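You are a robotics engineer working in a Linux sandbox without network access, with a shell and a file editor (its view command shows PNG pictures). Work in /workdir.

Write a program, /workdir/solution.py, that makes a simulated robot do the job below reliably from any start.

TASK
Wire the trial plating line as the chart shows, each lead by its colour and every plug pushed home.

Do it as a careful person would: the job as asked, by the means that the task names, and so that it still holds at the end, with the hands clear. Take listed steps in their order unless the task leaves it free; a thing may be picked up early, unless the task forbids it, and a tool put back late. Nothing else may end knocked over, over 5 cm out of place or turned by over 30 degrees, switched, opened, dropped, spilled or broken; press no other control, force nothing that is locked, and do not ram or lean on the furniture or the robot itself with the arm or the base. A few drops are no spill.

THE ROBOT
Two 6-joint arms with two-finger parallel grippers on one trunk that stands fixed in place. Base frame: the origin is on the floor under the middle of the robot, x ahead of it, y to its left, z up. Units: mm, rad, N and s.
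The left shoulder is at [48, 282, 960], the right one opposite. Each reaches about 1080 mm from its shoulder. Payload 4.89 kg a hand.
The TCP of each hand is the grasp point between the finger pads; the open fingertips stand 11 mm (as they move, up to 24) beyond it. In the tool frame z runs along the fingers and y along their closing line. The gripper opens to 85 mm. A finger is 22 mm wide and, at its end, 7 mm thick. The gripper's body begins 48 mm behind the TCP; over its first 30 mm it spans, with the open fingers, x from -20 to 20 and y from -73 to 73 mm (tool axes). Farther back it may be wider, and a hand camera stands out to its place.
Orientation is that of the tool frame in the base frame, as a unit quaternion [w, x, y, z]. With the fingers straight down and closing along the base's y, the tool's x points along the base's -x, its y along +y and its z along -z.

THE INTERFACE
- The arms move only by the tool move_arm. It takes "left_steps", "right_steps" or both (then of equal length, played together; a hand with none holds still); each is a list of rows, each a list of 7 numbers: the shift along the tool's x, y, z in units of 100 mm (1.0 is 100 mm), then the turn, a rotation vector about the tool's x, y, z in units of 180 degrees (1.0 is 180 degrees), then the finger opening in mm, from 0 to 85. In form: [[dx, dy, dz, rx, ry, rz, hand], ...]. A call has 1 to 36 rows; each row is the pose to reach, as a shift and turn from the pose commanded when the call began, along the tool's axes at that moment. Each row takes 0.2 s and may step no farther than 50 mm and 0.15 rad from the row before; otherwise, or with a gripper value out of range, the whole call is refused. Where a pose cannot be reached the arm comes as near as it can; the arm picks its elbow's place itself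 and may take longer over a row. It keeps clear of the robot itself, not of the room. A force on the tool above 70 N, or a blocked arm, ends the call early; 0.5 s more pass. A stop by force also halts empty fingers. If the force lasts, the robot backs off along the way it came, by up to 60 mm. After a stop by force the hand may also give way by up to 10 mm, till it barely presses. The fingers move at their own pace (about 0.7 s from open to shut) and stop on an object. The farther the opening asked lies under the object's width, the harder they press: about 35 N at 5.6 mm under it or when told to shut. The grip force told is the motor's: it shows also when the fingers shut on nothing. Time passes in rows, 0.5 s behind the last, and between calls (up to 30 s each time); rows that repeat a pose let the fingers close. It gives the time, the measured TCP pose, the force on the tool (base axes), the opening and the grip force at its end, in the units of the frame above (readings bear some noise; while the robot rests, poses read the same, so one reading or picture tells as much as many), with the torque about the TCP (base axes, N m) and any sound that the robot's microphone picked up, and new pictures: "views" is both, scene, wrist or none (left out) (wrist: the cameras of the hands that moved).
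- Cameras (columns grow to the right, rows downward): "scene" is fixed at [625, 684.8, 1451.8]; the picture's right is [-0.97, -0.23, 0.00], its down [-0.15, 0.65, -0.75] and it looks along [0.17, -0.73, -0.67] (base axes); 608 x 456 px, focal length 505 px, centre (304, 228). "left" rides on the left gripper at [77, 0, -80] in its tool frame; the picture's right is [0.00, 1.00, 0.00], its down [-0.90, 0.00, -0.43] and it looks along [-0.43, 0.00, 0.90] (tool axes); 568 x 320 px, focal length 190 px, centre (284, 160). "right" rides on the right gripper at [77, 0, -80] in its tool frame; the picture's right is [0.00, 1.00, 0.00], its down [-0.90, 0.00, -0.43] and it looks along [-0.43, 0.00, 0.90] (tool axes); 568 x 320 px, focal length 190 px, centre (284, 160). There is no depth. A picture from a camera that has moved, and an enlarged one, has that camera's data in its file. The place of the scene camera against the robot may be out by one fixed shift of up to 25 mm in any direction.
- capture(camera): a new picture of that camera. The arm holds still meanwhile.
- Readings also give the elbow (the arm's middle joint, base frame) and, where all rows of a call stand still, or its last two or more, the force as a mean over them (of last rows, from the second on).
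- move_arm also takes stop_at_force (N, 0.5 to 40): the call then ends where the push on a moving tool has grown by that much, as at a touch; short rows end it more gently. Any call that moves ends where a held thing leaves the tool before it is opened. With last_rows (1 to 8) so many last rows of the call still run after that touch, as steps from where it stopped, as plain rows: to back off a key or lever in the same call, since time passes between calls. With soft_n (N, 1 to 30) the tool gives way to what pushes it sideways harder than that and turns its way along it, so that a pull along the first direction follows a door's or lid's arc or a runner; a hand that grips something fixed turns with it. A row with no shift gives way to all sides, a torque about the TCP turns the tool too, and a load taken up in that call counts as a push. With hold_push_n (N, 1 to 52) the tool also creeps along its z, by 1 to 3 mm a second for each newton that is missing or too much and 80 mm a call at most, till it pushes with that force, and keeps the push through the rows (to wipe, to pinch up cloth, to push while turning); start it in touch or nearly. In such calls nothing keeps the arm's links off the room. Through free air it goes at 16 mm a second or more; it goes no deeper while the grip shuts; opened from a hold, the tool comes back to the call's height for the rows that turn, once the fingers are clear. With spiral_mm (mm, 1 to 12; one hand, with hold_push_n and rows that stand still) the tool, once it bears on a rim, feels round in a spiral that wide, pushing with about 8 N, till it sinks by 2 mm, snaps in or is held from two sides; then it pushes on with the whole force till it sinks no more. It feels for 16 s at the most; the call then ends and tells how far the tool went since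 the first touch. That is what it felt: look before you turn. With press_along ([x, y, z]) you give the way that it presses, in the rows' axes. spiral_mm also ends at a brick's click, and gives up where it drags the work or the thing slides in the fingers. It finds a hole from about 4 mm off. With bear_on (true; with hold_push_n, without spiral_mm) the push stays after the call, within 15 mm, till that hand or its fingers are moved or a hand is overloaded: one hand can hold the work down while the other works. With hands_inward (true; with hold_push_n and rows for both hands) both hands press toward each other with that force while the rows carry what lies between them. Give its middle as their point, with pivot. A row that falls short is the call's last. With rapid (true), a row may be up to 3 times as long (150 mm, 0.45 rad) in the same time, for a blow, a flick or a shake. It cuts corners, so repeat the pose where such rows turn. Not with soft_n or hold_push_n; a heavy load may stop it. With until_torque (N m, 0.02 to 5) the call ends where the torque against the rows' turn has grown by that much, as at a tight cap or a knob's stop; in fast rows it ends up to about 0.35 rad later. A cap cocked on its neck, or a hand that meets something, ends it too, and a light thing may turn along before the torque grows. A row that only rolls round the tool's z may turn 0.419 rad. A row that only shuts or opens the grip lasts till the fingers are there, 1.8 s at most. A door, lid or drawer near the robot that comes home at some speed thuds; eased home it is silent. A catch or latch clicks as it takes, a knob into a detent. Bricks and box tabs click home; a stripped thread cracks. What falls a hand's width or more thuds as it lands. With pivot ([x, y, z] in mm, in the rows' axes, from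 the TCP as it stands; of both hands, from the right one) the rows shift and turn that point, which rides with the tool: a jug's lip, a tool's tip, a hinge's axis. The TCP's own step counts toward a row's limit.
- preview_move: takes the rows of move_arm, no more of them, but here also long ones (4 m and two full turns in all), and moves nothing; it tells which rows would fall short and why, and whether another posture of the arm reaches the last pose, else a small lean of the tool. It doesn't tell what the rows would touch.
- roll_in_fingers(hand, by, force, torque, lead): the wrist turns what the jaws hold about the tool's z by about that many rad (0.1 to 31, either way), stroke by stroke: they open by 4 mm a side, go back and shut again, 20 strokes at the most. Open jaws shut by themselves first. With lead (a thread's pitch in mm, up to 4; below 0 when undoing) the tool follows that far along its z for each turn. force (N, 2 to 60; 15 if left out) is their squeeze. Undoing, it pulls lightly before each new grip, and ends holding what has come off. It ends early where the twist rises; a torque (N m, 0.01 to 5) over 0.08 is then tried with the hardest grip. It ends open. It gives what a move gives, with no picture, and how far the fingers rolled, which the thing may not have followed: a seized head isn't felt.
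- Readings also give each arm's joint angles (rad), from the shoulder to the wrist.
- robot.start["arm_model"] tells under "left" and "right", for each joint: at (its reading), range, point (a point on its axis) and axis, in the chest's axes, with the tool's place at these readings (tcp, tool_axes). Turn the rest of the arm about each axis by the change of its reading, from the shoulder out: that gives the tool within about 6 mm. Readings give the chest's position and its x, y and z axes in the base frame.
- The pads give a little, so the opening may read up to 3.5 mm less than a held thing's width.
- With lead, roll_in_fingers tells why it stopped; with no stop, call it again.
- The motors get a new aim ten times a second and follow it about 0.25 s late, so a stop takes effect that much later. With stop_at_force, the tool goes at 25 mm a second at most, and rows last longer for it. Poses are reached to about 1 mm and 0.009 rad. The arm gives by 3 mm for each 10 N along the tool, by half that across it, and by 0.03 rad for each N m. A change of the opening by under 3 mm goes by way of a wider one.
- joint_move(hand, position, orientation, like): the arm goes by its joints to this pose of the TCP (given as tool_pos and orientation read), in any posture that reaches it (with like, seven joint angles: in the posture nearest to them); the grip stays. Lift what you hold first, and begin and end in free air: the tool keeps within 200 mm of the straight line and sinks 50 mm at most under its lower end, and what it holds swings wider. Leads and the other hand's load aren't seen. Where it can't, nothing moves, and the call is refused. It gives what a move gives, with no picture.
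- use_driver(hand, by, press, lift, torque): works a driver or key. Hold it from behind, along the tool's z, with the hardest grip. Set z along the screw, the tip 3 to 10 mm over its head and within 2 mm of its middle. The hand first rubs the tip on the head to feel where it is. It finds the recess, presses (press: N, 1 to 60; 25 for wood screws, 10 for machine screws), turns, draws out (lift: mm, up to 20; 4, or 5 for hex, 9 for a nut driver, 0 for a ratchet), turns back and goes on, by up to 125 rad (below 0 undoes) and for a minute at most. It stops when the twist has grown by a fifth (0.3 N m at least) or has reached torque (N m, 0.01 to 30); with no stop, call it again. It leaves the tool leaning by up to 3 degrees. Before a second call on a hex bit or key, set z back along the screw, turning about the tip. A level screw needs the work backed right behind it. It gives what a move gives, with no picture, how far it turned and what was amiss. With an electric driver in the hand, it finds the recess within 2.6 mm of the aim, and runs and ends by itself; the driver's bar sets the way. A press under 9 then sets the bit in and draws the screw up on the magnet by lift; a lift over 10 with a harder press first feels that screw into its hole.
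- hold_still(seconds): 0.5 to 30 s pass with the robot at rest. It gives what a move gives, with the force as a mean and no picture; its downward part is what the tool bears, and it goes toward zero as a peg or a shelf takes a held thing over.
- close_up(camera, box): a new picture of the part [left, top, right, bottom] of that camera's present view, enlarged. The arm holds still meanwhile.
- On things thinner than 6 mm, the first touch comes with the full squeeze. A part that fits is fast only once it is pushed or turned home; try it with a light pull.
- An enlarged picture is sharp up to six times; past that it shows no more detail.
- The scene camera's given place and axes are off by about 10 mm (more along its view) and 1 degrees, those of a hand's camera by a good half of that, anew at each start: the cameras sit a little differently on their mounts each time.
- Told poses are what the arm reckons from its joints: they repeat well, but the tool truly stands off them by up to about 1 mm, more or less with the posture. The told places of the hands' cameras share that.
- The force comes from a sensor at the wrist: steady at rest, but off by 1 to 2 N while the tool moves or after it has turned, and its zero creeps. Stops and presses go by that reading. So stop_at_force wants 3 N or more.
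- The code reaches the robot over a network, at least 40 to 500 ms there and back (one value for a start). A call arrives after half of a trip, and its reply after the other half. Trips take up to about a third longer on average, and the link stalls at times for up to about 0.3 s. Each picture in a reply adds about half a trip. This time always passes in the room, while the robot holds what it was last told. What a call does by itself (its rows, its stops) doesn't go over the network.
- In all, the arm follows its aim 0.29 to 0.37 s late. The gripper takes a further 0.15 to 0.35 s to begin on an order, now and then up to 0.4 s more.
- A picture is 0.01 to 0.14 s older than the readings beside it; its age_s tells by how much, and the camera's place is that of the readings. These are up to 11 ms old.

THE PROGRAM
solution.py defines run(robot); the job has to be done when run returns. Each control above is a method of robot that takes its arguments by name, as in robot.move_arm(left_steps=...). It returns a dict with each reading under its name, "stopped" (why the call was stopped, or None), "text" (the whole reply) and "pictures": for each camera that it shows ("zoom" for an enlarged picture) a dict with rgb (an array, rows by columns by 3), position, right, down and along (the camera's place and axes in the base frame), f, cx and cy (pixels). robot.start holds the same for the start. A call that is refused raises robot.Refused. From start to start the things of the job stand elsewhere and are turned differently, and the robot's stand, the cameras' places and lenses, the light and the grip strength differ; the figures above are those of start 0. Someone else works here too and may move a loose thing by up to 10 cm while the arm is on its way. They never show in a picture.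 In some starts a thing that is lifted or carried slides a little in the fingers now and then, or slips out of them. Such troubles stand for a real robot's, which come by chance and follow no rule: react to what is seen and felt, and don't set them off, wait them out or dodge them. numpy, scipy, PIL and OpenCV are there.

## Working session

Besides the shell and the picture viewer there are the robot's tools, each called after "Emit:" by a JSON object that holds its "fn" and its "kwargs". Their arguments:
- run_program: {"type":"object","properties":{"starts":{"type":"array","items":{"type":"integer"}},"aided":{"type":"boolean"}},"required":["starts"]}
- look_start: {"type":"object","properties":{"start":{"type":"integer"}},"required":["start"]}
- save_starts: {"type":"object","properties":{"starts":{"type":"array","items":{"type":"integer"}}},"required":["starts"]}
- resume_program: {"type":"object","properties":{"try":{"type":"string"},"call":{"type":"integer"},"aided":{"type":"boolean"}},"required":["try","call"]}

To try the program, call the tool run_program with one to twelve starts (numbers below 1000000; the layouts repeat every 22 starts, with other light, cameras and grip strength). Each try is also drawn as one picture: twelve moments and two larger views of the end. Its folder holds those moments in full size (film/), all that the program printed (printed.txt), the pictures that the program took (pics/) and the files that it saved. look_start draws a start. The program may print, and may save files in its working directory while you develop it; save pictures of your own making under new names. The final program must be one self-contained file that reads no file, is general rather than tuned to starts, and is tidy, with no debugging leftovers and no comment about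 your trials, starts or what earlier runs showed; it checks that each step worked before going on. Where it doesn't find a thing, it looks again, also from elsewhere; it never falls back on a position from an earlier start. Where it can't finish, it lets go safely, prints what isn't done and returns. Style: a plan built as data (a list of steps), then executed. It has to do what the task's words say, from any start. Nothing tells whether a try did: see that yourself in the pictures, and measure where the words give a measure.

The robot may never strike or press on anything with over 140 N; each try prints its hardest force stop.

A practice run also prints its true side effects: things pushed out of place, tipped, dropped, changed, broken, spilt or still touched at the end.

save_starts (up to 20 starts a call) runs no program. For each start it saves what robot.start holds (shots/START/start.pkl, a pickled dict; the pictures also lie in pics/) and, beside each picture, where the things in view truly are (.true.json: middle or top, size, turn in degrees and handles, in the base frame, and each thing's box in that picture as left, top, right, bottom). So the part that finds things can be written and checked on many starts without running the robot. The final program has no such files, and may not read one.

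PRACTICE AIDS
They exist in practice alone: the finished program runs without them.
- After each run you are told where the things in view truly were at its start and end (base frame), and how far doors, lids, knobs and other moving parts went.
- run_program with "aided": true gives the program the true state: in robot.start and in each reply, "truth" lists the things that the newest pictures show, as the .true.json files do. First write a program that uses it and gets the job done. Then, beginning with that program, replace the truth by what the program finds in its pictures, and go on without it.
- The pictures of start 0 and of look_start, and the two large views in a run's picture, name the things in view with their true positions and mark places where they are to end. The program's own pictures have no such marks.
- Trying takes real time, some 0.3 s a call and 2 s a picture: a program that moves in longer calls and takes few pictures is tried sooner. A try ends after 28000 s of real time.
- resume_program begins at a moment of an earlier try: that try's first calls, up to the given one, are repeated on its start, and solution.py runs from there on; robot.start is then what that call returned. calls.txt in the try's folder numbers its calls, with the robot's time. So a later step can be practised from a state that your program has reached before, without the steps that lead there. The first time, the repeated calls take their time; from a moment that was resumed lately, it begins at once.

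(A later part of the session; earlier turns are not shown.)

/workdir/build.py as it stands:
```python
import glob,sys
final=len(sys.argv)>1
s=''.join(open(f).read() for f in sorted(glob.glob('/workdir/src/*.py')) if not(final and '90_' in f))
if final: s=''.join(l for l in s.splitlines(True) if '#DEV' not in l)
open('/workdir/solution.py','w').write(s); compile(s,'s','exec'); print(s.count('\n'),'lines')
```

View /workdir/v/a.png

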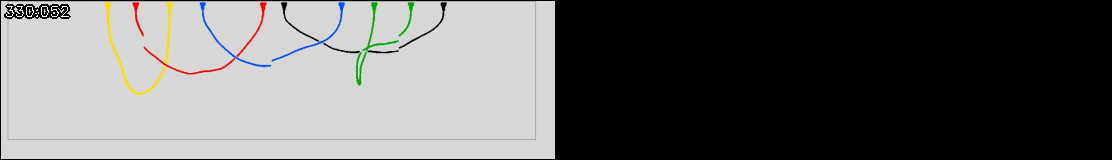

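```bash
cd /workdir && cp -r src src_v5 && python3 build.py final && wc -l solution.py && awk 'length>100' solution.py; grep -n -i -E 'dev_|#DEV|pickle|open\(|imwrite|truth|start [0-9]' solution.py; python3 -m pyflakes solution.py 2>&1 | head; sed -n 1,560p solution.py
```

```text
1644 lines
1644 solution.py
python3.13: No module named pyflakes
"""Wire the trial plating line as its chart shows.

The hand cameras are calibrated, the row of sockets is found and the chart is read. Then the bench
is mapped from above, a list of steps for the next plug is planned from the map and executed, and
so on till all plugs are seen home. A lead is lifted by one plug till it hangs free, and laid out
on the way to its first socket; a lead that would be wired over others is put aside till its turn.
Each plug is measured in the fingers, pushed till it snaps home, and measured again in its socket.

Lengths are in mm, angles in degrees. Once the sockets are found, places are in the bench frame:
x points into the instruments' fronts (0 on them), y to the left, z up from the bench top.
A pose is a place and a matrix whose columns are the tool's axes.
"""
import itertools
from collections import Counter, defaultdict
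from dataclasses import dataclass, replace
from operator import itemgetter

import cv2
import numpy as np
from scipy.optimize import least_squares
from scipy.spatial.transform import Rotation

cv2.setNumThreads(1)

SIDE = {"left": 1, "right": -1}
OTHER = {"left": "right", "right": "left"}
COLOURS = ("red", "yellow", "green", "blue", "black")
X, Y, Z = np.eye(3)

# A plug along its axis, from the middle of its body, and the lead that joins two plugs.
PIN_TIP, BODY_HALF, CONE_END = 31.0, 15.0, -25.0
BODY_RADIUS, CABLE_RADIUS = 6.5, 2.0
PLUG_PARTS = (((15.0, 1.8), (29.3, 1.8), (30.8, 1.1)),   # pin, as (place along, radius)
              ((-14.2, 6.5), (11.7, 6.5), (15.0, 5.2)),  # body
              ((-25.0, 2.9), (-15.0, 4.6)),              # cone
              ((-33.0, 2.0), (-25.0, 2.0)))              # the start of the cable
CABLE_LENGTH = 420.0
# The sockets, and the instruments that they sit in.
SOCKET_COUNT, SOCKET_HEIGHT, RING_RADIUS = 10, 45.0, 10.0
INSTRUMENT_HEIGHT = 180.0
# The hand. It leans back by TILT, so that its body stays clear of the instruments.
CAMERA_IN_TOOL = np.array([77.0, 0.0, -80.0])
CAMERA_AXIS = np.array([-0.43, 0.0, 0.903])
TILT = 20.0
FINGERTIP = 24.0
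PLUG_IN_HAND = np.array([9.0, 0.0, -20.5])
HAND_BOXES = (((0, 0, -12), (11, 22, 36)), ((0, 0, -50), (20, 70, 30)),   # (middle, half sizes)
              ((0, 0, -120), (42, 55, 40)), ((77, 0, -90), (26, 45, 22)))
WIDE, AJAR, SHUT = 85.0, 22.0, 0.0
# The left arm, from the chest: its first axis, upper arm and forearm together, and the wrist.
ARM_BASE = np.array([60.0, 420.0, 0.0])
ARM_LENGTH, WRIST_ASIDE, WRIST_LINK, HAND_LENGTH = 817.0, 134.0, 100.0, 242.0
# The heights at which a cable is dragged, a plug is carried and a whole lead hangs free.
DRAG_HEIGHT, CARRY_HEIGHT, HANGING_HEIGHT = 18.0, 72.0, 550.0
# A pull of this many newtons means that a cable has caught.
CAUGHT = 6.0
# The first looks of the left hand, as (aside, distance, yaw, tilt, spin), and a picture's middle.
LOOKS = ((220, 450, 0, 10, 0), (150, 340, -35, 15, 0), (200, 380, -15, 20, 40),
         (200, 320, 0, -5, 0), (240, 340, 10, 18, -40), (330, 340, 25, 15, 0))
MIDDLE = (142, 60, 426, 220)
# What it counts for in a plan to move a whole lead once more, and the most attempts for a lead.
MOVING, ATTEMPTS = 100.0, 30


class Trouble(Exception):
    """A step did not work."""


class Stuck(Exception):
    """Going on would do harm."""


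# What the libraries raise when a picture holds nothing to work on.
UNREADABLE = (ValueError, IndexError, cv2.error)


# ------------------------------------------------------------------------------------ geometry

def turn(axis, degrees):
    return Rotation.from_rotvec(np.radians(degrees) * np.asarray(axis, float)).as_matrix()


def heading(yaw):
    angle = np.radians(yaw)
    return np.stack([np.cos(angle), np.sin(angle), np.zeros_like(angle)], -1)


def yaw_of(vector):
    return np.degrees(np.arctan2(vector[1], vector[0]))


def wrap(degrees):
    return (degrees + 180.0) % 360.0 - 180.0


def norm(vectors):
    return np.linalg.norm(vectors, axis=-1)


def unit(vectors):
    return vectors / np.maximum(norm(vectors), 1e-9)[..., None]


def swing(start, end):
    """The turn from one pose to another, as a rotation vector."""
    return Rotation.from_matrix(end[1] @ start[1].T).as_rotvec(degrees=True)


def between(start, end, share):
    return start[0] + share * (end[0] - start[0]), turn(swing(start, end), share) @ start[1]


def tool_axes(yaw, tilt):
    """Fingers down and swung toward the heading by tilt, the camera behind them."""
    return turn(Z, yaw) @ turn(Y, 180.0 - tilt)


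def camera_at(place, axes):
    """The tool pose that has its camera at this place."""
    return np.asarray(place, float) - axes @ CAMERA_IN_TOOL, axes


def looking_at(target, distance, yaw, tilt, spin=0.0):
    """The tool pose whose camera looks at the target from this far."""
    axes = tool_axes(yaw, tilt) @ turn(CAMERA_AXIS, spin)
    return camera_at(target - distance * (axes @ CAMERA_AXIS), axes)


def box_around(centre, half_sizes):
    return centre + np.array(list(itertools.product((-1.0, 1.0), repeat=3))) * half_sizes


def grid(origin, down, across, rows, columns):
    """The points of a plane, as the pixels of a picture of it."""
    return (np.asarray(origin, np.float32)
            + np.arange(rows, dtype=np.float32)[:, None, None] * np.asarray(down, np.float32)
            + np.arange(columns, dtype=np.float32)[None, :, None] * np.asarray(across, np.float32))


def sample(image, pixels):
    pixels = np.ascontiguousarray(pixels, np.float32)
    return cv2.remap(image, pixels, None, cv2.INTER_LINEAR, borderMode=cv2.BORDER_REPLICATE)


@dataclass
class View:
    """A picture with its camera; the columns of axes are its right, down and along."""
    hand: str
    rgb: np.ndarray
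    place: np.ndarray
    axes: np.ndarray
    f: float
    centre: np.ndarray

    def pixels(self, points):
        local = (points - self.place) @ self.axes
        return self.centre + self.f * local[..., :2] / np.maximum(local[..., 2:], 1.0)

    def rays(self, pixels):
        flat = (pixels - self.centre) / self.f
        return unit(np.concatenate([flat, np.ones_like(flat[..., :1])], -1) @ self.axes.T)

    def shows(self, pixels):
        return ((pixels >= 0) & (pixels <= np.array(self.rgb.shape[1::-1]) - 1)).all(-1)

    def corrected(self, mount):
        """With the camera's mounting error (a shift and a turn in its own axes) taken out."""
        return replace(self, place=self.place + self.axes @ mount[:3],
                       axes=self.axes @ turn(mount[3:], 1.0))


# ----------------------------------------------------------------------------------- the robot

class Rig:
    """Moves the arms and takes pictures, in the bench frame."""

    def __init__(self, robot):
        self.robot = robot
        self.state = robot.start
        self.origin, self.axes = np.zeros(3), np.eye(3)
        self.mount = {hand: np.zeros(6) for hand in SIDE}
        self.opening = {hand: WIDE for hand in SIDE}
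        self.lens = {hand: robot.start["pictures"][hand] for hand in SIDE}

    def pose(self, hand):
        w, x, y, z = self.state[hand + "_orientation"]
        return (self.axes.T @ (self.state[hand + "_tool_pos"] - self.origin),
                self.axes.T @ Rotation.from_quat([x, y, z, w]).as_matrix())

    def gap(self, hand):
        return self.state[hand + "_finger_gap"]

    def force(self, hand):
        return self.axes.T @ self.state[hand + "_ft_force"]

    def heard(self, sound):
        return sound in str(self.state.get("heard", ""))

    def shoulder(self, hand):
        place = self.robot.start["chest position"] + ARM_BASE * [1, SIDE[hand], 1]
        return self.axes.T @ (place - self.origin)

    def reaches(self, hand, pose):
        """Whether the arm gets its tool to this pose with some length to spare."""
        along = pose[1][:, 2]
        wrist = pose[0] - HAND_LENGTH * along - self.shoulder(hand)
        yaw = yaw_of(wrist) + SIDE[hand] * np.degrees(np.arcsin(WRIST_ASIDE / norm(wrist[:2])))
        link = WRIST_LINK * unit(np.cross(along, heading(yaw + 90.0)))
        return np.hypot((wrist - link) @ heading(yaw), wrist[2] - link[2]) < ARM_LENGTH - 15.0

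    def play(self, rows, **options):
        self.state = self.robot.move_arm(
            **{hand + "_steps": np.array(steps, float).tolist() for hand, steps in rows.items()},
            **options)
        return self.state["stopped"]

    def path(self, hand, way, step):
        """A list of poses cut into rows, from where the hand is."""
        path = []
        for start, end in zip([self.pose(hand), *way], way):
            count = np.ceil(max(norm(end[0] - start[0]) / step, norm(swing(start, end)) / 7.5, 1))
            path += [between(start, end, (k + 1) / count) for k in range(int(count))]
        return path

    def move(self, ways, step=45.0, **options):
        """Takes each hand through its list of poses. Gives why it was stopped, or None."""
        paths = {hand: self.path(hand, way, step) for hand, way in ways.items()}
        length = max(map(len, paths.values()))
        for part in np.array_split(np.arange(length), -(-length // 36)):
            rows = {}
            for hand, path in paths.items():
                here, axes = self.pose(hand)
                rows[hand] = [[*(axes.T @ (place - here) / 100.0),
                               *(Rotation.from_matrix(axes.T @ aim).as_rotvec() / np.pi),
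                               self.opening[hand]]
                              for place, aim in (path[min(k, len(path) - 1)] for k in part)]
            if self.play(rows, **options) or "out of reach" in self.state["text"]:
                break
        return self.state["stopped"]

    def check_place(self, hand, pose, slack):
        if norm(self.pose(hand)[0] - pose[0]) > slack:
            raise Trouble(f"the {hand} hand fell short of its place")

    def go(self, ways, step=45.0, slack=6.0):
        """A move that nothing should stop."""
        if stopped := self.move(ways, step):
            raise Trouble(stopped)
        for hand, way in ways.items():
            self.check_place(hand, way[-1], slack)

    def grip(self, hand, opening):
        self.opening[hand] = opening
        self.play({hand: [[0, 0, 0, 0, 0, 0, opening]]})

    def picture(self, hand, box=None):
        """A picture from a hand's camera, or the enlarged part of it within the box."""
        if box is None:
            shot = self.robot.capture(camera=hand)["pictures"][hand]
        else:
            shot = self.robot.close_up(camera=hand, box=[int(v) for v in box])["pictures"]["zoom"]
        place, axes = self.pose(hand)
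        told = Rotation.from_matrix(np.c_[shot["right"], shot["down"], shot["along"]]).as_matrix()
        view = View(hand, np.asarray(shot["rgb"], np.uint8), place + axes @ CAMERA_IN_TOOL,
                    self.axes.T @ told, shot["f"], np.array([shot["cx"], shot["cy"]]) - 0.5)
        return view.corrected(self.mount[hand])

    def picture_of(self, hand, points):
        """An enlarged picture that just holds these points."""
        place, axes = self.pose(hand)
        lens = self.lens[hand]
        camera = View(hand, lens["rgb"], place + axes @ CAMERA_IN_TOOL,
                      axes @ np.c_[Y, np.cross(CAMERA_AXIS, Y), CAMERA_AXIS],
                      lens["f"], np.array([lens["cx"], lens["cy"]])).corrected(self.mount[hand])
        whole = np.array(camera.rgb.shape[1::-1])
        pixels = np.clip(camera.pixels(np.asarray(points, float)), 0, whole)
        size = whole * np.clip((np.ptp(pixels, axis=0) / whole).max(), 1 / 6, 1)
        corner = np.clip((pixels.min(0) + pixels.max(0) - size) / 2, 0, whole - size)
        return self.picture(hand, np.round([*corner, *(corner + size)]))


# ------------------------------------------------------------ cameras, sockets and the chart

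def matched_features(views):
    """Rows of (view, view, its ray, its ray) for the features that two standpoints both show."""
    sift = cv2.SIFT_create(900, contrastThreshold=0.03, enable_precise_upscale=True)
    rays, marks = {}, {}
    for index, view in enumerate(views):
        keys, found = sift.detectAndCompute(cv2.cvtColor(view.rgb, cv2.COLOR_RGB2GRAY), None)
        fine = [k for k, key in enumerate(keys) if key.size < 12]
        if len(fine) > 10:
            flat = (np.array([keys[k].pt for k in fine]) - view.centre) / view.f
            rays[index], marks[index] = np.c_[flat, np.ones(len(flat))], found[fine]
    matches = []
    for i, j in itertools.combinations(rays, 2):
        if norm(views[i].place - views[j].place) > 40.0:
            matches += [[i, j, *rays[i][best.queryIdx], *rays[j][best.trainIdx]]
                        for best, second in cv2.BFMatcher().knnMatch(marks[i], marks[j], 2)
                        if best.distance < 0.75 * second.distance]
    return np.array(matches).reshape(-1, 8)


def calibrate(views):
    """A hand camera's mounting error, and the places of the features that gave it."""
    matches = matched_features(views)
    places, axes, focal = (np.array([getattr(view, name) for view in views])
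                           for name in ("place", "axes", "f"))

    def sight_lines(mount, rows):
        true_places, true_axes = places + axes @ mount[:3], axes @ turn(mount[3:], 1.0)
        for index, ray in ((rows[:, 0], rows[:, 2:5]), (rows[:, 1], rows[:, 5:])):
            index = index.astype(int)
            yield (true_places[index], unit(np.einsum("nij,nj->ni", true_axes[index], ray)),
                   focal[index])

    def misses(mount, rows):
        (a, ray_a, f_a), (b, ray_b, f_b) = sight_lines(mount, rows)
        normal_a, normal_b = np.cross(b - a, ray_a), np.cross(b - a, ray_b)
        return (normal_a * ray_b).sum(1) / np.hypot(norm(normal_a) / f_b, norm(normal_b) / f_a)

    mount = np.zeros(6)
    for limit in (15.0, 2.0):
        good = matches[abs(misses(mount, matches)) < limit]
        if len(good) < 300:
            raise Trouble("too little is seen to calibrate a camera")
        mount = least_squares(misses, mount, args=(good,), loss="cauchy", f_scale=limit / 5).x
    (a, ray_a, _), (b, ray_b, _) = sight_lines(mount, good)
    normal = np.cross(ray_a, ray_b)
    depth = (np.cross(b - a, ray_b) * normal).sum(1) / (norm(normal) ** 2 + 1e-12)
    return mount, (a + depth[:, None] * ray_a)[(norm(normal) > 0.2) & (depth > 150) & (depth < 900)]


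def upright_plane(points):
    """The upright plane that holds the most points: their middle, and the way left along it."""
    best = points[:0]
    for ahead in heading(np.arange(-30.0, 30.1, 0.25)):
        depth = points @ ahead
        ranked = np.sort(depth)
        start = ranked[np.argmax(np.searchsorted(ranked, ranked + 5.0) - np.arange(len(ranked)))]
        best = max(best, points[(depth >= start) & (depth <= start + 5.0)], key=len)
    left = unit(np.array([np.polyfit(best[:, 1], best[:, 0], 1)[0], 1.0, 0.0]))
    ends = np.percentile((best - best.mean(0)) @ left, [1, 99])
    return best.mean(0) + ends.mean() * left, left


def roundness(rgb, radius):
    """For each pixel, the share of the pattern within the radius that is rings about it."""
    image = rgb[..., 0].astype(np.float32) - 128.0
    distance = norm(np.moveaxis(np.mgrid[-radius:radius + 1, -radius:radius + 1], 0, -1))

    def total(values, kernel):
        return cv2.filter2D(values, -1, kernel.astype(np.float32))

    def energy(kernel):
        return total(image, kernel) ** 2 / float(kernel.sum())

    disc = distance < radius + 0.5
    level = energy(disc)
    rings = sum(energy(np.round(distance) == r) for r in range(radius + 1))
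    return (rings - level) / (total(image ** 2, disc) - level + 20.0 * float(disc.sum()))


def peaks(score, radius, least):
    """The local maxima as (row, column), to a fraction of a pixel, the highest first."""
    top = (score == cv2.dilate(score, np.ones((2 * radius + 1,) * 2))) & (score > least)
    found = []
    for row, column in sorted(np.argwhere(top[1:-1, 1:-1]) + 1, key=lambda at: -score[tuple(at)]):
        lines = np.array([score[row - 1:row + 2, column], score[row, column - 1:column + 2]])
        found.append([row, column] + lines @ [-0.5, 0, 0.5] / (lines @ [-1, 2, -1] + 1e-9))
    return found


def find_sockets(views, points):
    """The sockets from left to right, as rings on the plane of the instruments' fronts."""
    middle, left = upright_plane(points)
    scale, spots = 0.6, []
    for view in views:
        corner = middle + ((view.place - middle) @ left + 180.0) * left + 100.0 * Z
        pixels = view.pixels(grid(corner, -scale * Z, -scale * left, 330, 600))
        score = roundness(cv2.GaussianBlur(sample(view.rgb, pixels), (0, 0), 0.8),
                          round((RING_RADIUS + 2.0) / scale))
        whole = view.shows(pixels - 15) & view.shows(pixels + 15)
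        spots += [corner - scale * (row * Z + column * left)
                  for row, column in peaks(score * whole, 12, 0.64)]
    spots = np.reshape(sorted(spots, key=lambda spot: -spot @ left), (-1, 3))
    spots = spots[abs(spots[:, 2] - np.median(np.r_[spots[:, 2], middle[2]])) < 6.0]
    groups = np.split(spots, np.flatnonzero(np.diff(spots @ left) < -RING_RADIUS) + 1)
    if len(groups) != SOCKET_COUNT:
        raise Trouble(f"{len(groups)} sockets are seen, not {SOCKET_COUNT}")
    return np.array([np.median(group, axis=0) for group in groups])


def ink_colour(rgb):
    """The name of a printed colour, given relative to the paper's."""
    hue, saturation, value = cv2.cvtColor(np.float32([[rgb]]), cv2.COLOR_RGB2HSV)[0, 0]
    if saturation * value < 0.15:
        return "black" if value < 0.6 else None
    hues = {"red": 0.0, "yellow": 52.0, "green": 135.0, "blue": 222.0}
    return min(hues, key=lambda colour: abs(wrap(hues[colour] - hue)))


def read_chart(view):
    """The colour of the wire that leaves each of the chart's terminals, from left to right.

    The chart's terminals stand in the order of the sockets. Just under them, a level line
    crosses all the wires, which show as evenly spaced narrow strokes on the paper.
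    """
    middle = view.rays(np.array(view.rgb.shape[1::-1]) / 2.0)
    down = np.cross(Y, unit(middle * [1, 0, 1]))
    plane = grid(view.place + view.f * middle - 160 * down + 284 * Y, down, -Y / 2, 320, 1136)
    image = cv2.blur(sample(view.rgb, view.pixels(plane)).astype(np.float32), (3, 3)) + 1.0
    ink = image / cv2.morphologyEx(image, cv2.MORPH_CLOSE, np.ones((1, 31)))
    readings = []
    for line in ink:
        darkest = line.min(1)
        edges = np.flatnonzero(np.diff(np.r_[0, darkest < 0.65, 0])).reshape(-1, 2)
        strokes = [a + darkest[a:b].argmin() for a, b in edges]
        for first in range(len(strokes) - SOCKET_COUNT + 1):
            row = strokes[first:first + SOCKET_COUNT]
            if np.diff(row).max() < 1.6 * np.diff(row).min():
                colours = tuple(ink_colour(line[at]) for at in row)
                if all(colours.count(colour) == 2 for colour in COLOURS):
                    readings.append(colours)
    best = max(readings, key=readings.count, default=None)
    if readings.count(best) < 4:
        raise Trouble("the chart can't be read")
    return best


# ----------------------------------------------------------------------------- leads and plugs

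@dataclass(eq=False)
class Plug:
    """The middle of a plug's body, and the way that its pin points."""
    colour: str
    centre: np.ndarray
    axis: np.ndarray

    @property
    def yaw(self):
        return yaw_of(self.axis)

    @property
    def pitch(self):
        return np.degrees(np.arcsin(self.axis[2]))

    @property
    def axes(self):
        return turn(Z, self.yaw) @ turn(Y, -self.pitch)

    @property
    def hovering(self):
        return replace(self, centre=np.r_[self.centre[:2], CARRY_HEIGHT])

    def along(self, distance):
        return self.centre + distance * self.axis

    def moved(self, shift):
        return replace(self, centre=self.centre + shift)

    def carried(self, place, axes):
        return Plug(self.colour, place + axes @ self.centre, axes @ self.axis)

    def relative_to(self, place, axes):
        return self.carried(-axes.T @ place, axes.T)


def disc(radius):
    return cv2.getStructuringElement(cv2.MORPH_ELLIPSE, (2 * int(radius) + 1,) * 2)


def grown(mask, radius):
    return cv2.dilate(mask.astype(np.uint8), disc(radius)) > 0


def distance_from(mask):
    return cv2.distanceTransform((~mask).astype(np.uint8), cv2.DIST_L2, 5)


def tints(rgb, wood):
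    """A picture's brightness, redness and blueness, as logarithms against the bench top's."""
    image = cv2.GaussianBlur(rgb.astype(np.float32), (0, 0), 0.8) + 8.0
    red, level, blue = np.moveaxis(np.log(image / np.float32(wood + 8.0)), -1, 0)
    return level, red - level, blue - level


def colour_masks(level, red, blue):
    """Where each lead's colour shows."""
    masks = {"red": red > 0.48,
             "green": (red < -0.42) & (blue < 0.15),
             "blue": (blue > 0.6) & (red < -0.25)}
    masks["yellow"] = (blue + 0.8 * red < -0.36) & (blue < -0.2) & ~grown(masks["green"], 2)
    masks["black"] = ((level < -0.5) & (blue - red - 0.25 * level > 0.28)
                      & ~grown(masks["green"] | masks["blue"], 2))
    return masks


def sheen_masks(level, red, blue):
    """Where each lead's colour may show, washed out by its gloss."""
    return {"red": red > 0.24,
            "green": (red < -0.27) & (blue < 0.15),
            "blue": blue > 0.45,
            "yellow": blue + 0.8 * red < -0.16,
            "black": (level < -0.12) & (blue - red > 0.22)}


class Map:
    """The leads on a part of the bench as seen from above, one pixel to the mm."""
    HEIGHT = 6.0

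    def __init__(self, views, wood, low, high):
        self.low = np.round(low[:2])
        shape = tuple((np.round(high[:2]) - self.low).astype(int))
        self.plane = grid([*self.low, self.HEIGHT], X, Y, *shape)
        layers = defaultdict(lambda: np.zeros(shape, bool))
        least = np.full(shape, np.inf)
        for view in views:
            pixels = view.pixels(self.plane)
            aside = abs(self.plane[..., 1] - view.place[1])
            use = view.shows(pixels) & (aside < least) & (self.plane[..., 0] < -3.0)
            least[use] = aside[use]
            for name, mask in self.layers_of(view, wood[view.hand]).items():
                layers[name][use] = sample(mask.astype(np.float32), pixels)[use] > 0.5
        self.wood, self.front_edges, self.end_edges = itemgetter("wood", "front", "end")(layers)
        self.masks = {colour: layers[colour] for colour in COLOURS}
        for colour, mask in self.masks.items():
            mask |= (~grown(~layers["sheen", colour], 1) & grown(mask, 7)
                     & ~grown(self.others(colour), 3))
            depth = distance_from(~mask)
            self.masks[colour] = grown(depth > 1.0, 1) & ~grown(depth > 15.0, 22)

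    @staticmethod
    def layers_of(view, wood):
        """Where a picture shows each lead, the bench top, and edges along and across the bench."""
        level, red, blue = tints(view.rgb, wood)
        layers = colour_masks(level, red, blue)
        window = np.ones((int(26.0 * view.f / view.place[2]) | 1,) * 2)
        layers["black"] &= level < cv2.morphologyEx(level, cv2.MORPH_CLOSE, window) - 0.4
        for colour, mask in sheen_masks(level, red, blue).items():
            layers["sheen", colour] = mask
        layers["wood"] = (abs(red) < 0.13) & (abs(blue) < 0.2)
        layers["end"], _, layers["front"] = np.moveaxis(edge_image(view.rgb, 1.0) > 0.05, -1, 0)
        return layers

    def keep_to_bench(self, least):
        """Drops what lies beyond the bench's ends, which are at least this far from the middle.

        Gives the right front and left back corners of its top.
        """
        edges = grown(self.end_edges & ~grown(self.others("black"), 6), 3)
        wood, edges = (layer[-280:, 1:-1].mean(0) for layer in (self.wood, edges | ~self.wood))
        outer = abs(self.plane[0, 1:-1, 1]) > least
        beyond = np.flatnonzero(np.r_[True, outer & ((wood < 0.08) | (edges > 0.93)), True])
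        middle = np.searchsorted(beyond, len(wood) // 2)
        right, left = beyond[middle - 1] + 8, beyond[middle] - 8
        front = self.front_edges[:-150, right:left].mean(1).argmax()
        for mask in self.masks.values():
            mask[:, :right] = mask[:, left:] = False
            pieces = cv2.connectedComponents(grown(mask, 6).astype(np.uint8))[1]
            mask &= np.isin(pieces, np.unique(pieces[front + 15:]))
```

```bash
cd /workdir && sleep 2; sed -n 561,1120p solution.py
```

```text
        return self.plane[front, right], self.plane[-1, left]

    def apparent(self, view, point):
        """Where a point above the bench shows in the map, when seen from this view."""
        ray = point - view.place
        return view.place + ray * (self.HEIGHT - view.place[2]) / ray[2]

    def at(self, layer, points):
        """A layer's values at these points, and 0 outside the map."""
        index = np.round(points[..., :2] - self.low).astype(int)
        inside = ((index >= 0) & (index < layer.shape)).all(-1)
        return layer[tuple(np.moveaxis(index * inside[..., None], -1, 0))] * inside

    def points(self, colour):
        return self.plane[self.masks[colour]]

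    def others(self, colour):
        return np.any([mask for name, mask in self.masks.items() if name != colour], axis=0)

    def room(self, colour, own=()):
        """For each place, how far it is from any lead, leaving out this lead's given points."""
        taken = self.masks[colour].astype(np.uint8)
        for point in own:
            cv2.circle(taken, np.round(point[1::-1] - self.low[::-1]).astype(int), 11, 0, -1)
        return distance_from(self.others(colour) | (taken > 0))

    def finger_room(self, room, spot):
        """The least room under and between the fingertips, when they stand ajar about a spot."""
        points = grid([-12.0, -13.0, 0.0], 3.0 * X, 3.25 * Y, 9, 9)
        return self.at(room, spot.centre + points @ turn(Z, spot.yaw).T).min()

    def plugs(self, colour):
        """The plugs of this colour, the clearest first."""
        own, others = self.masks[colour], grown(self.others(colour), 1)
        thick = grown(distance_from(~own) > 3.0, 5) & (distance_from(~(own | others)) > 4.2)
        spots = self.plane[thick & (cv2.blur(np.float32(self.wood), (61, 61)) > 0.2)]
        spots = spots[::1 + len(spots) // 1500].astype(float)
        body = [(a, b) for a in range(-13, 14, 2) for b in (-4.3, 0, 4.3)]
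        tail = [(-18, -3), (-18, 3), (-21, -2), (-21, 2), (-24, 0), (-28, 0), (-33, 0), (-38, 0)]
        sides = [(a, b) for a in range(-26, 14, 4) for b in (-9.5, 9.5)] + [(-28, -5.5), (-28, 5.5)]
        ahead = [(a, b) for a in (18.5, 21) for b in (-5, -3.3, 3.3, 5)] + [(35, 0), (39, 0)]
        shown = np.maximum(own, 0.7 * others).astype(np.float32)
        parts = (shown, body, 0.7), (shown, tail, 0.3), (own, sides, -0.5), (own, ahead, -0.3)
        yaws = np.arange(-180.0, 180.0, 5.0)
        scores = np.array([sum(weight * self.at(layer, spots[:, None, :2]
                                                + part @ turn(Z, yaw)[:2, :2].T).mean(1)
                               for layer, part, weight in parts) for yaw in yaws])
        found = []
        while scores.size and scores.max() > 0.78:
            which, spot = np.unravel_index(scores.argmax(), scores.shape)
            found.append(Plug(colour, spots[spot], heading(yaws[which])))
            offset = abs((spots - spots[spot]) @ turn(Z, yaws[which]))
            scores[:, (offset[:, 0] < 26.0) & (offset[:, 1] < 9.0)] = 0.0
        return found

    def ends(self, colour):
        """Where a lead is last seen before it ends or leaves the view, as if plugs began there."""
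        own = self.masks[colour]
        weight = disc(30).astype(np.float32)
        total, *moments = (cv2.filter2D(own.astype(np.float32), -1, np.float32(weight * factor),
                                        borderType=cv2.BORDER_CONSTANT)
                           for factor in (1.0, *np.mgrid[-30:31, -30:31]))
        outward = -np.dstack([*moments, 0.0 * total]) / np.maximum(total, 90.0)[..., None]
        spots = [tuple(np.round(at).astype(int)) for at in peaks(norm(outward) * own, 20, 11.0)]
        return [Plug(colour, self.plane[at] - CONE_END * unit(outward[at]), unit(outward[at]))
                for at in spots]

    def cable_from(self, plug):
        """Points 10 mm apart along a plug and its cable, as far as that can be followed."""
        own = self.masks[plug.colour]
        shown = cv2.GaussianBlur(np.float32(own + 0.3 * self.others(plug.colour)), (0, 0), 1.5)
        points, yaw = [plug.along(at) for at in (10.0, 0.0, -10.0, -20.0)], plug.yaw + 180.0
        bends = np.arange(-45.0, 46.0, 5.0)
        while len(points) < 26:
            probes = points[-1] + heading(yaw + bends)[:, None] * np.arange(6.0, 17.0, 2.0)[:, None]
            support = self.at(shown, probes).mean(1) - 0.002 * abs(bends)
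            if support.max() < 0.12:
                break
            yaw += bends[support.argmax()]
            points.append(points[-1] + 10.0 * heading(yaw))
        return np.array(points)

    def crossings(self, colour, other):
        return grown(grown(self.masks[colour], 4) & self.masks[other], 6)

    def cuts(self, upper, lower):
        """Whether at some crossing the one lead runs on unbroken and cuts the other in two."""
        count, crossing = cv2.connectedComponents(self.crossings(upper, lower).astype(np.uint8))

        def pieces(colour, number):
            part = (self.masks[colour] & (crossing == number)).astype(np.uint8)
            return (cv2.connectedComponentsWithStats(part)[2][1:, cv2.CC_STAT_AREA] >= 8).sum()

        return any(pieces(lower, number) > pieces(upper, number) for number in range(1, count))


def plug_outline(view, plug):
    """Points on a plug's outline, in the plug's own axes, and the picture's outward way at each."""
    angles = np.radians(np.arange(0.0, 360.0, 22.5))[:, None]
    ring = np.cos(angles) * Y + np.sin(angles) * Z
    points, normals, hulls = [], [], []
    for ends in PLUG_PARTS:
        corners = np.concatenate([at * X + radius * ring for at, radius in ends])
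        pixels = view.pixels(plug.centre + corners @ plug.axes.T)
        order = cv2.convexHull(pixels.astype(np.float32), returnPoints=False)[:, 0]
        outward = unit((pixels[np.roll(order, -1)] - pixels[order]) @ [[0, -1], [1, 0]])
        hulls.append((outward, (pixels[order] * outward).sum(1)))
        for a, b, normal in zip(corners[order], corners[np.roll(order, -1)], outward):
            count = int(np.ceil(norm(b - a) / 1.5))
            points += [a + (k + 0.5) / count * (b - a) for k in range(count)]
            normals += [normal] * count
    points, normals = np.array(points), np.array(normals)
    pixels = view.pixels(plug.centre + points @ plug.axes.T)
    free = np.all([(pixels @ outward.T - limit).max(1) > -0.3 for outward, limit in hulls], axis=0)
    free &= points[:, 0] > CONE_END - 4.0
    return points[free], normals[free]


def edge_image(rgb, blur):
    """How sharply the picture changes across each direction, as a tensor (xx, 2 xy, yy)."""
    image = np.log(cv2.GaussianBlur(rgb.astype(np.float32), (0, 0), 1.0) + 15.0)
    dx, dy = (cv2.Sobel(image, -1, *order, scale=0.125) for order in ((1, 0), (0, 1)))
    tensor = np.dstack([(dx * dx).sum(-1), 2.0 * (dx * dy).sum(-1), (dy * dy).sum(-1)])
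    return cv2.GaussianBlur(tensor / (tensor[..., :1] + tensor[..., 2:] + 0.1 ** 2), (0, 0), blur)


def fit_plug(guess, views, wood, spread):
    """Fits a plug's outline to the pictures. Gives the plug and the share of outline that fits.

    spread is how far it may well be from the guess: along, aside, up (mm), in pitch and in yaw.
    The search draws poses by chance, round by round nearer to the best ones.
    """
    layers = []
    for view in views:
        scale = view.f / norm(guess.centre - view.place)
        mask = colour_masks(*tints(view.rgb, wood[view.hand]))[guess.colour].astype(np.float32)
        layers.append((view, scale, cv2.GaussianBlur(mask, (0, 0), 0.7 * scale),
                       edge_image(view.rgb, 0.25 * scale)))

    def poses(changes):
        turns = Rotation.from_rotvec(np.radians(changes[:, 3:] @ [Y, Z])).as_matrix()
        return guess.centre + changes[:, :3] @ guess.axes.T, guess.axes @ turns

    def agreement(plug, changes):
        centres, axes = poses(changes)
        shares = []
        for view, scale, mask, edges in layers:
            points, normals = plug_outline(view, plug)
            pixels = view.pixels(centres[:, None] + points @ axes.transpose(0, 2, 1))
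            inside, outside = (sample(mask, pixels + d * scale * normals) for d in (-1.3, 1.3))
            sharp = (sample(edges, pixels) * normals[:, [0, 0, 1]] * normals[:, [0, 1, 1]]).sum(-1)
            coloured = (inside - outside) * (points[:, 0] < BODY_HALF + 0.1)
            shares.append(((0.7 * sharp + 0.5 * coloured) * view.shows(pixels)).mean(1))
        return np.mean(shares, axis=0)

    chance = np.random.default_rng(0)
    plug, best = guess, np.zeros((1, 5))
    changes = chance.normal(size=(2500, 5)) * spread
    for _ in range(12):
        changes = np.r_[best, changes]
        scores = agreement(plug, changes) - 0.004 * ((changes / spread) ** 2).sum(1)
        best = changes[np.argsort(-scores)[:30]]
        (centre,), (axes,) = poses(best[:1])
        plug = Plug(guess.colour, centre, axes[:, 0])
        a, b, c = best[chance.integers(len(best), size=(3, 300))]
        changes = a + 0.6 * (b - c) + 0.02 * chance.normal(size=a.shape) * spread
    return plug, agreement(plug, best[:1])[0]


# ------------------------------------------------------------------------------ poses of a hand

def grasp_pose(plug):
    """The tool pose that has the plug's body between the fingertips."""
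    return plug.centre - plug.axes @ PLUG_IN_HAND, plug.axes @ tool_axes(0.0, TILT)


def pinch_pose(spot):
    """The tool pose that has the fingertips flat on the bench about a cable."""
    return np.r_[spot.centre[:2], FINGERTIP], tool_axes(spot.yaw, 0.0)


def backed_off(pose, distance):
    return pose[0] - distance * pose[1][:, 2], pose[1]


def shifted(pose, shift):
    return pose[0] + shift, pose[1]


def overlooking(plug):
    """The tool pose whose camera looks at the plug along the way that the fingers will come."""
    axes = tool_axes(plug.yaw, TILT)
    return camera_at(plug.centre - 280.0 * axes[:, 2], axes)


def grip_frame(pose):
    """The frame of a hand in which a well-gripped plug points along x."""
    return pose[0], pose[1] @ tool_axes(0.0, TILT).T


def holding(held, plug):
    """The tool pose that brings the held plug to where the given one is."""
    frame = plug.axes @ held.axes.T
    return plug.centre - frame @ held.centre, frame @ tool_axes(0.0, TILT)


def aloft(plug, spot, height, shoulder):
    """The plug with its cable end this high, and its cable hanging over a spot.

    The higher it is, the more it points up and away from the shoulder, which the arm reaches best.
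    """
    share = np.clip((height - CARRY_HEIGHT) / 320.0, 0.0, 1.0)
    yaw = plug.yaw + share * (yaw_of(spot - shoulder) - plug.yaw)
    axis = turn(Z, yaw) @ turn(Y, -60.0 * share) @ X
    end = np.r_[spot[:2], height] + 16.0 * share * heading(yaw)
    return Plug(plug.colour, end - CONE_END * axis, axis)


def lifting_way(plug, spot, shoulder):
    """The way of a plug that peels its lead off the bench, ending over the lead's other end."""
    return [aloft(plug, plug.centre + share * (spot - plug.centre) - back * X, height, shoulder)
            for share, back, height in ((0.1, 30.0, 160.0), (0.5, 15.0, 300.0), (1.0, 0.0, 420.0),
                                        (1.0, 0.0, HANGING_HEIGHT))]


def laying_way(plug, curve, shoulder):
    """The way of a plug that lays its hanging lead along a curve, from the far pin's tip on."""
    laid = 10.0 * np.arange(len(curve) - 9)
    heights = CABLE_LENGTH + 45.0 - laid + np.minimum(0.45 * laid, 38.0)
    return [aloft(plug, spot, height, shoulder)
            for spot, height in [(curve[-1], HANGING_HEIGHT), *zip(curve[::-2], heights[::2])]]


def bows():
    """The curves in which a lead is laid behind its plug, as points 10 mm apart."""
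    lengths = np.arange(0.0, CABLE_LENGTH + 30.0, 10.0)
    stretches = ((0, 140), (0, 260), (0, 400), (50, 140), (50, 280), (100, 140), (100, 280),
                 (150, 160), (220, 140))
    yaws = [180.0 + bend * np.clip((lengths - start) / span, 0.0, 1.0)
            for bend in range(-180, 181, 10) for start, span in stretches]
    return CONE_END * X + np.cumsum(10.0 * heading(np.array(yaws)), axis=1)


def behind(plug, curves):
    return np.r_[plug.centre[:2], BODY_RADIUS] + curves @ turn(Z, plug.yaw).T


def clears_instruments(pose):
    corners = np.concatenate([box_around(np.array(centre), size) for centre, size in HAND_BOXES])
    corners = pose[0] + corners @ pose[1].T
    return corners[corners[:, 2] < INSTRUMENT_HEIGHT, 0].max(initial=-np.inf) < -2.0


def dragged(chain, shifts):
    """Where a chain of points 10 mm apart ends up when its last point is drawn by each shift."""
    chains = np.repeat(chain[None], len(shifts), axis=0)
    for _ in range(16):
        chains[:, -1] += shifts / 16
        for k in range(len(chain) - 2, -1, -1):
            link = chains[:, k] - chains[:, k + 1]
            chains[:, k] = chains[:, k + 1] + unit(link) * np.minimum(norm(link), 10.0)[:, None]
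    return chains


# ------------------------------------------------------------------------------------- the job

@dataclass(eq=False)
class Connection:
    """One plug of a lead belongs in this socket. proud is how far it stands out, once it is in."""
    number: int
    colour: str
    socket: np.ndarray
    proud: float = None

    @property
    def home(self):
        return Plug(self.colour, self.socket - BODY_HALF * X, X)

    @property
    def waiting(self):
        return Plug(self.colour, np.array([-145.0, self.socket[1], CARRY_HEIGHT]), X)

    @property
    def done(self):
        return self.proud is not None and self.proud < 2.8

    def __str__(self):
        return f"{self.colour} plug in socket {self.number} from the left"


class Job:
    """What is known of the bench, and the things that the hands can do on it."""

    def __init__(self, robot):
        self.rig = Rig(robot)
        self.views = []          # for the calibration, as the robot told them
        self.features = None     # the places of what they show
        self.sockets = None
        self.connections = []
        self.wood = {}           # the bench top's colour in each hand's camera
        self.map = self.corners = None
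        self.loose = {}          # for each colour, the plugs that lie on the bench
        self.held = None         # the plug in the fingers, in the hand's grip frame
        self.attempts = Counter()
        self.laid = Counter()    # for each lead, when it was last laid out
        self.tried = []          # where the plugs and cables lay that a hand has gone for

    # .................................................................................. looking

    def calibrate_cameras(self):
        found = {hand: calibrate([view for view in self.views if view.hand == hand])
                 for hand in SIDE}
        self.features = np.concatenate([points for _, points in found.values()])
        return {hand: mount for hand, (mount, _) in found.items()}

    def look_around(self, again):
        """Looks ahead and down from several standpoints, which calibrates the hand cameras."""
        ahead = self.rig.robot.start["chest position"] + np.array([900.0, 0.0, -175.0])
        for aside, distance, yaw, tilt, spin in LOOKS:
            self.rig.go({hand: [looking_at(ahead + side * (aside + 40.0 * again) * Y,
                                           distance + 25.0 * again, side * yaw, tilt, side * spin)]
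                         for hand, side in SIDE.items()}, slack=np.inf)
            self.views += [self.rig.picture(hand, box) for hand in SIDE for box in (None, MIDDLE)]
        self.calibrate_cameras()

    def locate_sockets(self, again):
        """Looks along the instruments' fronts from near by, and sets the bench frame on them."""
        rig, first = self.rig, len(self.views)
        middle, left = upright_plane(self.features)
        for along in np.array([150.0, 0.0, -150.0]) * (1.0 + 0.3 * again) + 25.0 * again:
            rig.go({hand: [looking_at(middle + (along + 225.0 * side) * left - 15.0 * Z, 240.0,
                                      yaw_of(left) - 90.0, 38.0 - 5.0 * again)]
                    for hand, side in SIDE.items()}, slack=np.inf)
            self.views += [rig.picture(hand, MIDDLE) for hand in SIDE]
        mount = self.calibrate_cameras()
        sockets = find_sockets([view.corrected(mount[view.hand]) for view in self.views[first:]],
                               self.features)
        rig.mount, rig.axes = mount, turn(Z, yaw_of(sockets[0] - sockets[-1]) - 90.0)
        rig.origin = sockets.mean(0) - SOCKET_HEIGHT * Z
        self.sockets = (sockets - rig.origin) @ rig.axes

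    def study_chart(self, again):
        hand = ("right", "left")[again % 2]
        self.rig.go({hand: [camera_at([-265.0 - 20.0 * again, 30.0 * again * SIDE[hand], 410.0],
                                      tool_axes(0.0, 66.0))],
                     OTHER[hand]: [self.resting(OTHER[hand])]}, slack=np.inf)
        colours = read_chart(self.rig.picture(hand, (120, 10, 448, 195)))
        self.connections = [Connection(number, colour, socket) for number, (colour, socket)
                            in enumerate(zip(colours, self.sockets), 1)]
        print("The chart, from left to right:", ", ".join(colours))

    def survey(self, again):
        """Maps the leads from above, and measures every plug that is in its socket."""
        rig, views = self.rig, []
        rig.opening.update(left=WIDE, right=WIDE)
        for along in np.array([140.0, -140.0]) + (0.0, 45.0, -45.0)[again % 3]:
            stands = {hand: along + 280.0 * side for hand, side in SIDE.items()}
            rig.go({hand: [camera_at([-230.0, y, 430.0], tool_axes(0.0, -5.0))]
                    for hand, y in stands.items()}, slack=np.inf)
            views += [rig.picture_of(hand, box_around([x, y, 0.0], [115.0, 150.0, 0.0]))
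                      for hand, y in stands.items() for x in (-95.0, -285.0)]
        back_views = views[::2]
        patch = grid([-200.0, -100.0, 0.0], 5.0 * X, 5.0 * Y, 30, 40)
        for hand in SIDE:
            self.wood[hand] = np.median([sample(view.rgb, view.pixels(patch + view.place * Y))
                                         for view in back_views if view.hand == hand], (0, 1, 2))
        self.map = Map(views, self.wood, np.array([-390.0, -640.0]), np.array([0.0, 640.0]))
        self.corners = self.map.keep_to_bench(self.sockets[0, 1] + 100.0)
        for connection in self.connections:
            if connection.proud is not None:
                nearest = min(back_views, key=lambda view: norm(view.place - connection.socket))
                self.measure(connection, nearest)
                if not connection.done:
                    self.look_at_socket(connection)
        self.loose = {colour: self.loose_plugs(colour, back_views) for colour in COLOURS}

    def loose_plugs(self, colour, views):
        """This lead's plugs in the map, but for those that are in their sockets."""
        seated = [self.map.apparent(view, c.home.centre) for c in self.inserted(colour)
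                  for view in views if abs(view.place[1] - c.socket[1]) < 170.0]
        return [plug for plug in self.map.plugs(colour)
                if all(norm(plug.centre - at) > 14.0 for at in seated)][:len(self.empty(colour))]

    def measure(self, connection, view):
        """Sees whether the connection's plug is in its socket, and how far it stands out."""
        guess = connection.home.moved(-2.0 * X)
        plug, share = fit_plug(guess, [view], self.wood, np.array([5.0, 1.2, 0.2, 1.0, 3.0]))
        connection.proud = -BODY_HALF - plug.centre[0] if share > 0.3 else None

    def inserted(self, colour):
        return [c for c in self.connections if c.colour == colour and c.proud is not None]

    def empty(self, colour):
        return [c for c in self.connections if c.colour == colour and c.proud is None]

    def unwired(self):
        return [colour for colour in COLOURS if not self.inserted(colour)]

    def lies_on(self, upper, lower):
        if self.laid[upper] == self.laid[lower]:
            return self.map.cuts(upper, lower)
        return self.laid[upper] > self.laid[lower] and self.map.crossings(upper, lower).any()

    def tries_at(self, spot):
        return sum(past.colour == spot.colour and norm(past.centre - spot.centre) < 25.0
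                   for past in self.tried)

    # ................................................................................... moving

    def resting(self, hand):
        return self.rig.shoulder(hand) + [330.0, 100.0 * SIDE[hand], 180.0], tool_axes(0.0, 0.0)

    def park(self):
        self.rig.opening.update(left=WIDE, right=WIDE)
        self.rig.go({hand: [self.resting(hand)] for hand in SIDE}, slack=np.inf)

    def come_over(self, hand, pose, opening=AJAR, slack=40.0):
        """Brings one hand over its work while the other keeps out of the way."""
        self.rig.opening[hand] = opening
        self.rig.go({hand: [pose], OTHER[hand]: [self.resting(OTHER[hand])]}, slack=slack)

    def lower_to(self, hand, pose):
        """Brings the fingers to a pose over the bench top, whose height they feel for first."""
        rig = self.rig
        slopes = pose[1][2]
        touching = backed_off(pose, FINGERTIP + (pose[0][2] - 11.0 * abs(slopes[0])) / slopes[2])
        rig.go({hand: [backed_off(pose, 45.0), backed_off(touching, 10.0)]}, step=20.0)
        if not rig.move({hand: [backed_off(touching, -6.0)]}, step=3.0, stop_at_force=4.0):
            raise Trouble("the bench top isn't felt")
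        higher = rig.pose(hand)[0][2] - touching[0][2]
        if higher > 2.8:
            raise Trouble("something lies under the fingers")
        rig.go({hand: [shifted(pose, (higher + 0.7) * Z)]})

    def check_grip(self, hand):
        if not 2.0 * BODY_RADIUS - 3.5 < self.rig.gap(hand) < 2.0 * BODY_RADIUS + 1.2:
            raise Trouble("the fingers don't hold a plug alone")

    def draw(self, hand, way):
        """Moves gently with a lead in the fingers. If the lead catches, the hand goes back.

        The force reading drifts as the hand turns, so only a second stop at one place counts.
        """
        rig = self.rig
        path, begun, stop = [rig.pose(hand), *rig.path(hand, way, 20.0)], 0, -np.inf
        while stopped := rig.move({hand: path[begun + 1:]}, stop_at_force=CAUGHT):
            if "force" not in stopped:
                raise Trouble(stopped)
            before, stop = stop, np.argmin([norm(place - rig.pose(hand)[0]) for place, _ in path])
            begun = max(stop - 1, 0)
            if stop <= before + 1:
                rig.move({hand: path[begun::-1]}, stop_at_force=3.0 * CAUGHT)
                raise Trouble("the lead is caught")
            rig.go({hand: [path[begun]]})
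        rig.check_place(hand, way[-1], 10.0)

    def let_go(self, hand):
        """Opens the fingers a little and draws the hand away, minding that nothing hangs on."""
        rig = self.rig
        self.held, lowest = None, rig.pose(hand)[0][2]
        for opening in (AJAR, AJAR, 45.0, 45.0, WIDE, WIDE):
            rig.grip(hand, opening)
            start, unloaded = rig.pose(hand), rig.force(hand)
            clear = backed_off(start, max(135.0 - start[0][2], 20.0))
            if not rig.move({hand: [clear]}, step=25.0, stop_at_force=CAUGHT):
                return
            pull = (rig.force(hand) - unloaded) * [1, 1, 0]
            slack = backed_off(rig.pose(hand), max(lowest + 5.0 - rig.pose(hand)[0][2], -40.0))
            aside = shifted(slack, 30.0 * unit(pull))
            rig.move({hand: [slack]}, step=10.0)
            if clears_instruments(aside):
                rig.move({hand: [aside]}, step=10.0, stop_at_force=CAUGHT)
        raise Stuck(f"a cable hangs on the {hand} hand")

    # .............................................................................. loose plugs

    def pick_up(self, hand, plug):
        """Looks at a loose plug from two places, grips it and lifts it."""
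        rig = self.rig
        self.come_over(hand, overlooking(plug))
        views = [rig.picture_of(hand, box_around(plug.centre, [55.0, 55.0, 0.0]))]
        near = Map(views, self.wood, plug.centre - 70.0, plug.centre + 70.0)
        found = [p for p in near.plugs(plug.colour)
                 if norm(p.centre - plug.centre) < 25.0 and p.axis @ plug.axis > 0.8]
        if not found:
            raise Trouble(f"the {plug.colour} plug isn't where it was seen")
        plug = seen = min(found, key=lambda p: norm(p.centre - plug.centre))
        if not clears_instruments(grasp_pose(plug)):
            raise Trouble(f"the {plug.colour} plug lies too near the instruments")
        rig.go({hand: [backed_off(grasp_pose(plug), 150.0), backed_off(grasp_pose(plug), 60.0)]})
        views.append(rig.picture_of(hand, box_around(plug.centre, [36.0, 36.0, 6.0])))
        plug, share = fit_plug(plug, views, self.wood, np.array([2.5, 2.0, 3.5, 6.0, 5.0]))
        if share < 0.4:
            raise Trouble(f"the {plug.colour} plug isn't seen well")
        room = near.room(plug.colour, [seen.along(at) for at in range(-40, 31, 5)])
        if near.finger_room(room, seen) < 3.0:
            raise Trouble(f"the fingers have no room beside the {plug.colour} plug")
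        lying = Plug(plug.colour, np.r_[plug.centre[:2], max(plug.centre[2] - 1.5, BODY_RADIUS)],
                     heading(plug.yaw))
        leaning = replace(lying, axis=lying.axes @ turn(Y, -np.clip(plug.pitch, -22.0, 15.0)) @ X)
        if abs(plug.pitch) > 5.0 and clears_instruments(grasp_pose(leaning)):
            lying = leaning
        self.lower_to(hand, grasp_pose(lying))
        rig.grip(hand, SHUT)
        self.check_grip(hand)
        self.held = Plug(plug.colour, PLUG_IN_HAND, turn(Y, lying.pitch - plug.pitch) @ X)
        pose = shifted(rig.pose(hand), 2.0 * Z)
        if near.at(room, plug.along(23.0)) < 9.0:
            pose = shifted(pose, -20.0 * lying.axis)
        self.draw(hand, [pose, backed_off(pose, CARRY_HEIGHT)])

    def carry(self, hand, goal):
        """Takes the held plug to the goal, as high as its lead allows, the other plug being in."""
        here, way = self.held.carried(*grip_frame(self.rig.pose(hand))), []
        anchor, = self.inserted(here.colour)
        for share in (0.25, 0.75):
            spot = here.centre + share * (goal.centre - here.centre)
            spot[0] = min(spot[0], -100.0)
            slack = CABLE_LENGTH - 50.0 - norm((spot - anchor.socket)[:2])
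            spot[2] = CARRY_HEIGHT + np.clip(0.7 * slack, 0.0, 60.0)
            way.append(Plug(here.colour, spot, heading(here.yaw + share * (goal.yaw - here.yaw))))
        self.draw(hand, [holding(self.held, plug) for plug in (*way, goal)])
        self.check_grip(hand)

    def lift_lead(self, hand, way):
        """Raises the held plug till its whole lead hangs clear of the others."""
        self.draw(hand, [holding(self.held, plug) for plug in way])
        self.check_grip(hand)

    def lay_lead(self, hand, way):
        """Takes the hanging lead over without making it swing, and lays it out on the bench."""
        rig = self.rig
        start, (over, *down) = rig.pose(hand), [holding(self.held, plug) for plug in way]
        shares = np.linspace(0.0, 1.0, 25)[1:]
        shares -= np.sin(2.0 * np.pi * shares) / (2.0 * np.pi)
        rig.go({hand: [between(start, over, share) for share in shares]}, slack=30.0)
        self.laid[self.held.colour] = max(self.laid.values(), default=0) + 1
        rig.go({hand: down}, step=16.0)
        self.check_grip(hand)

    def look_at_held(self, hand):
        """Measures how the plug sits in the fingers."""
        frame = grip_frame(self.rig.pose(hand))
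        guess = self.held.carried(*frame)
        view = self.rig.picture_of(hand, box_around(guess.centre, [42.0, 10.0, 10.0]))
        plug, share = fit_plug(guess, [view], self.wood, np.array([3.5, 1.0, 0.6, 12.0, 1.5]))
        held = plug.relative_to(*frame)
        if share < 0.25:
            raise Trouble("the plug isn't seen in the fingers")
        self.held = Plug(held.colour, held.centre * [1, 0, 1], unit(held.axis * [1, 0, 1]))

    def set_down(self, hand, place):
        """Lowers the held plug till it or the fingers touch the bench, and lets it go."""
        pose = grasp_pose(place)
        self.rig.move({hand: [grasp_pose(place.hovering), shifted(pose, 15.0 * Z)]},
                      stop_at_force=2.0 * CAUGHT)
        self.rig.move({hand: [shifted(pose, 1.0 * Z)]}, step=4.0, stop_at_force=4.0)
        self.let_go(hand)

    def draw_cable(self, hand, spot, shift, height):
```

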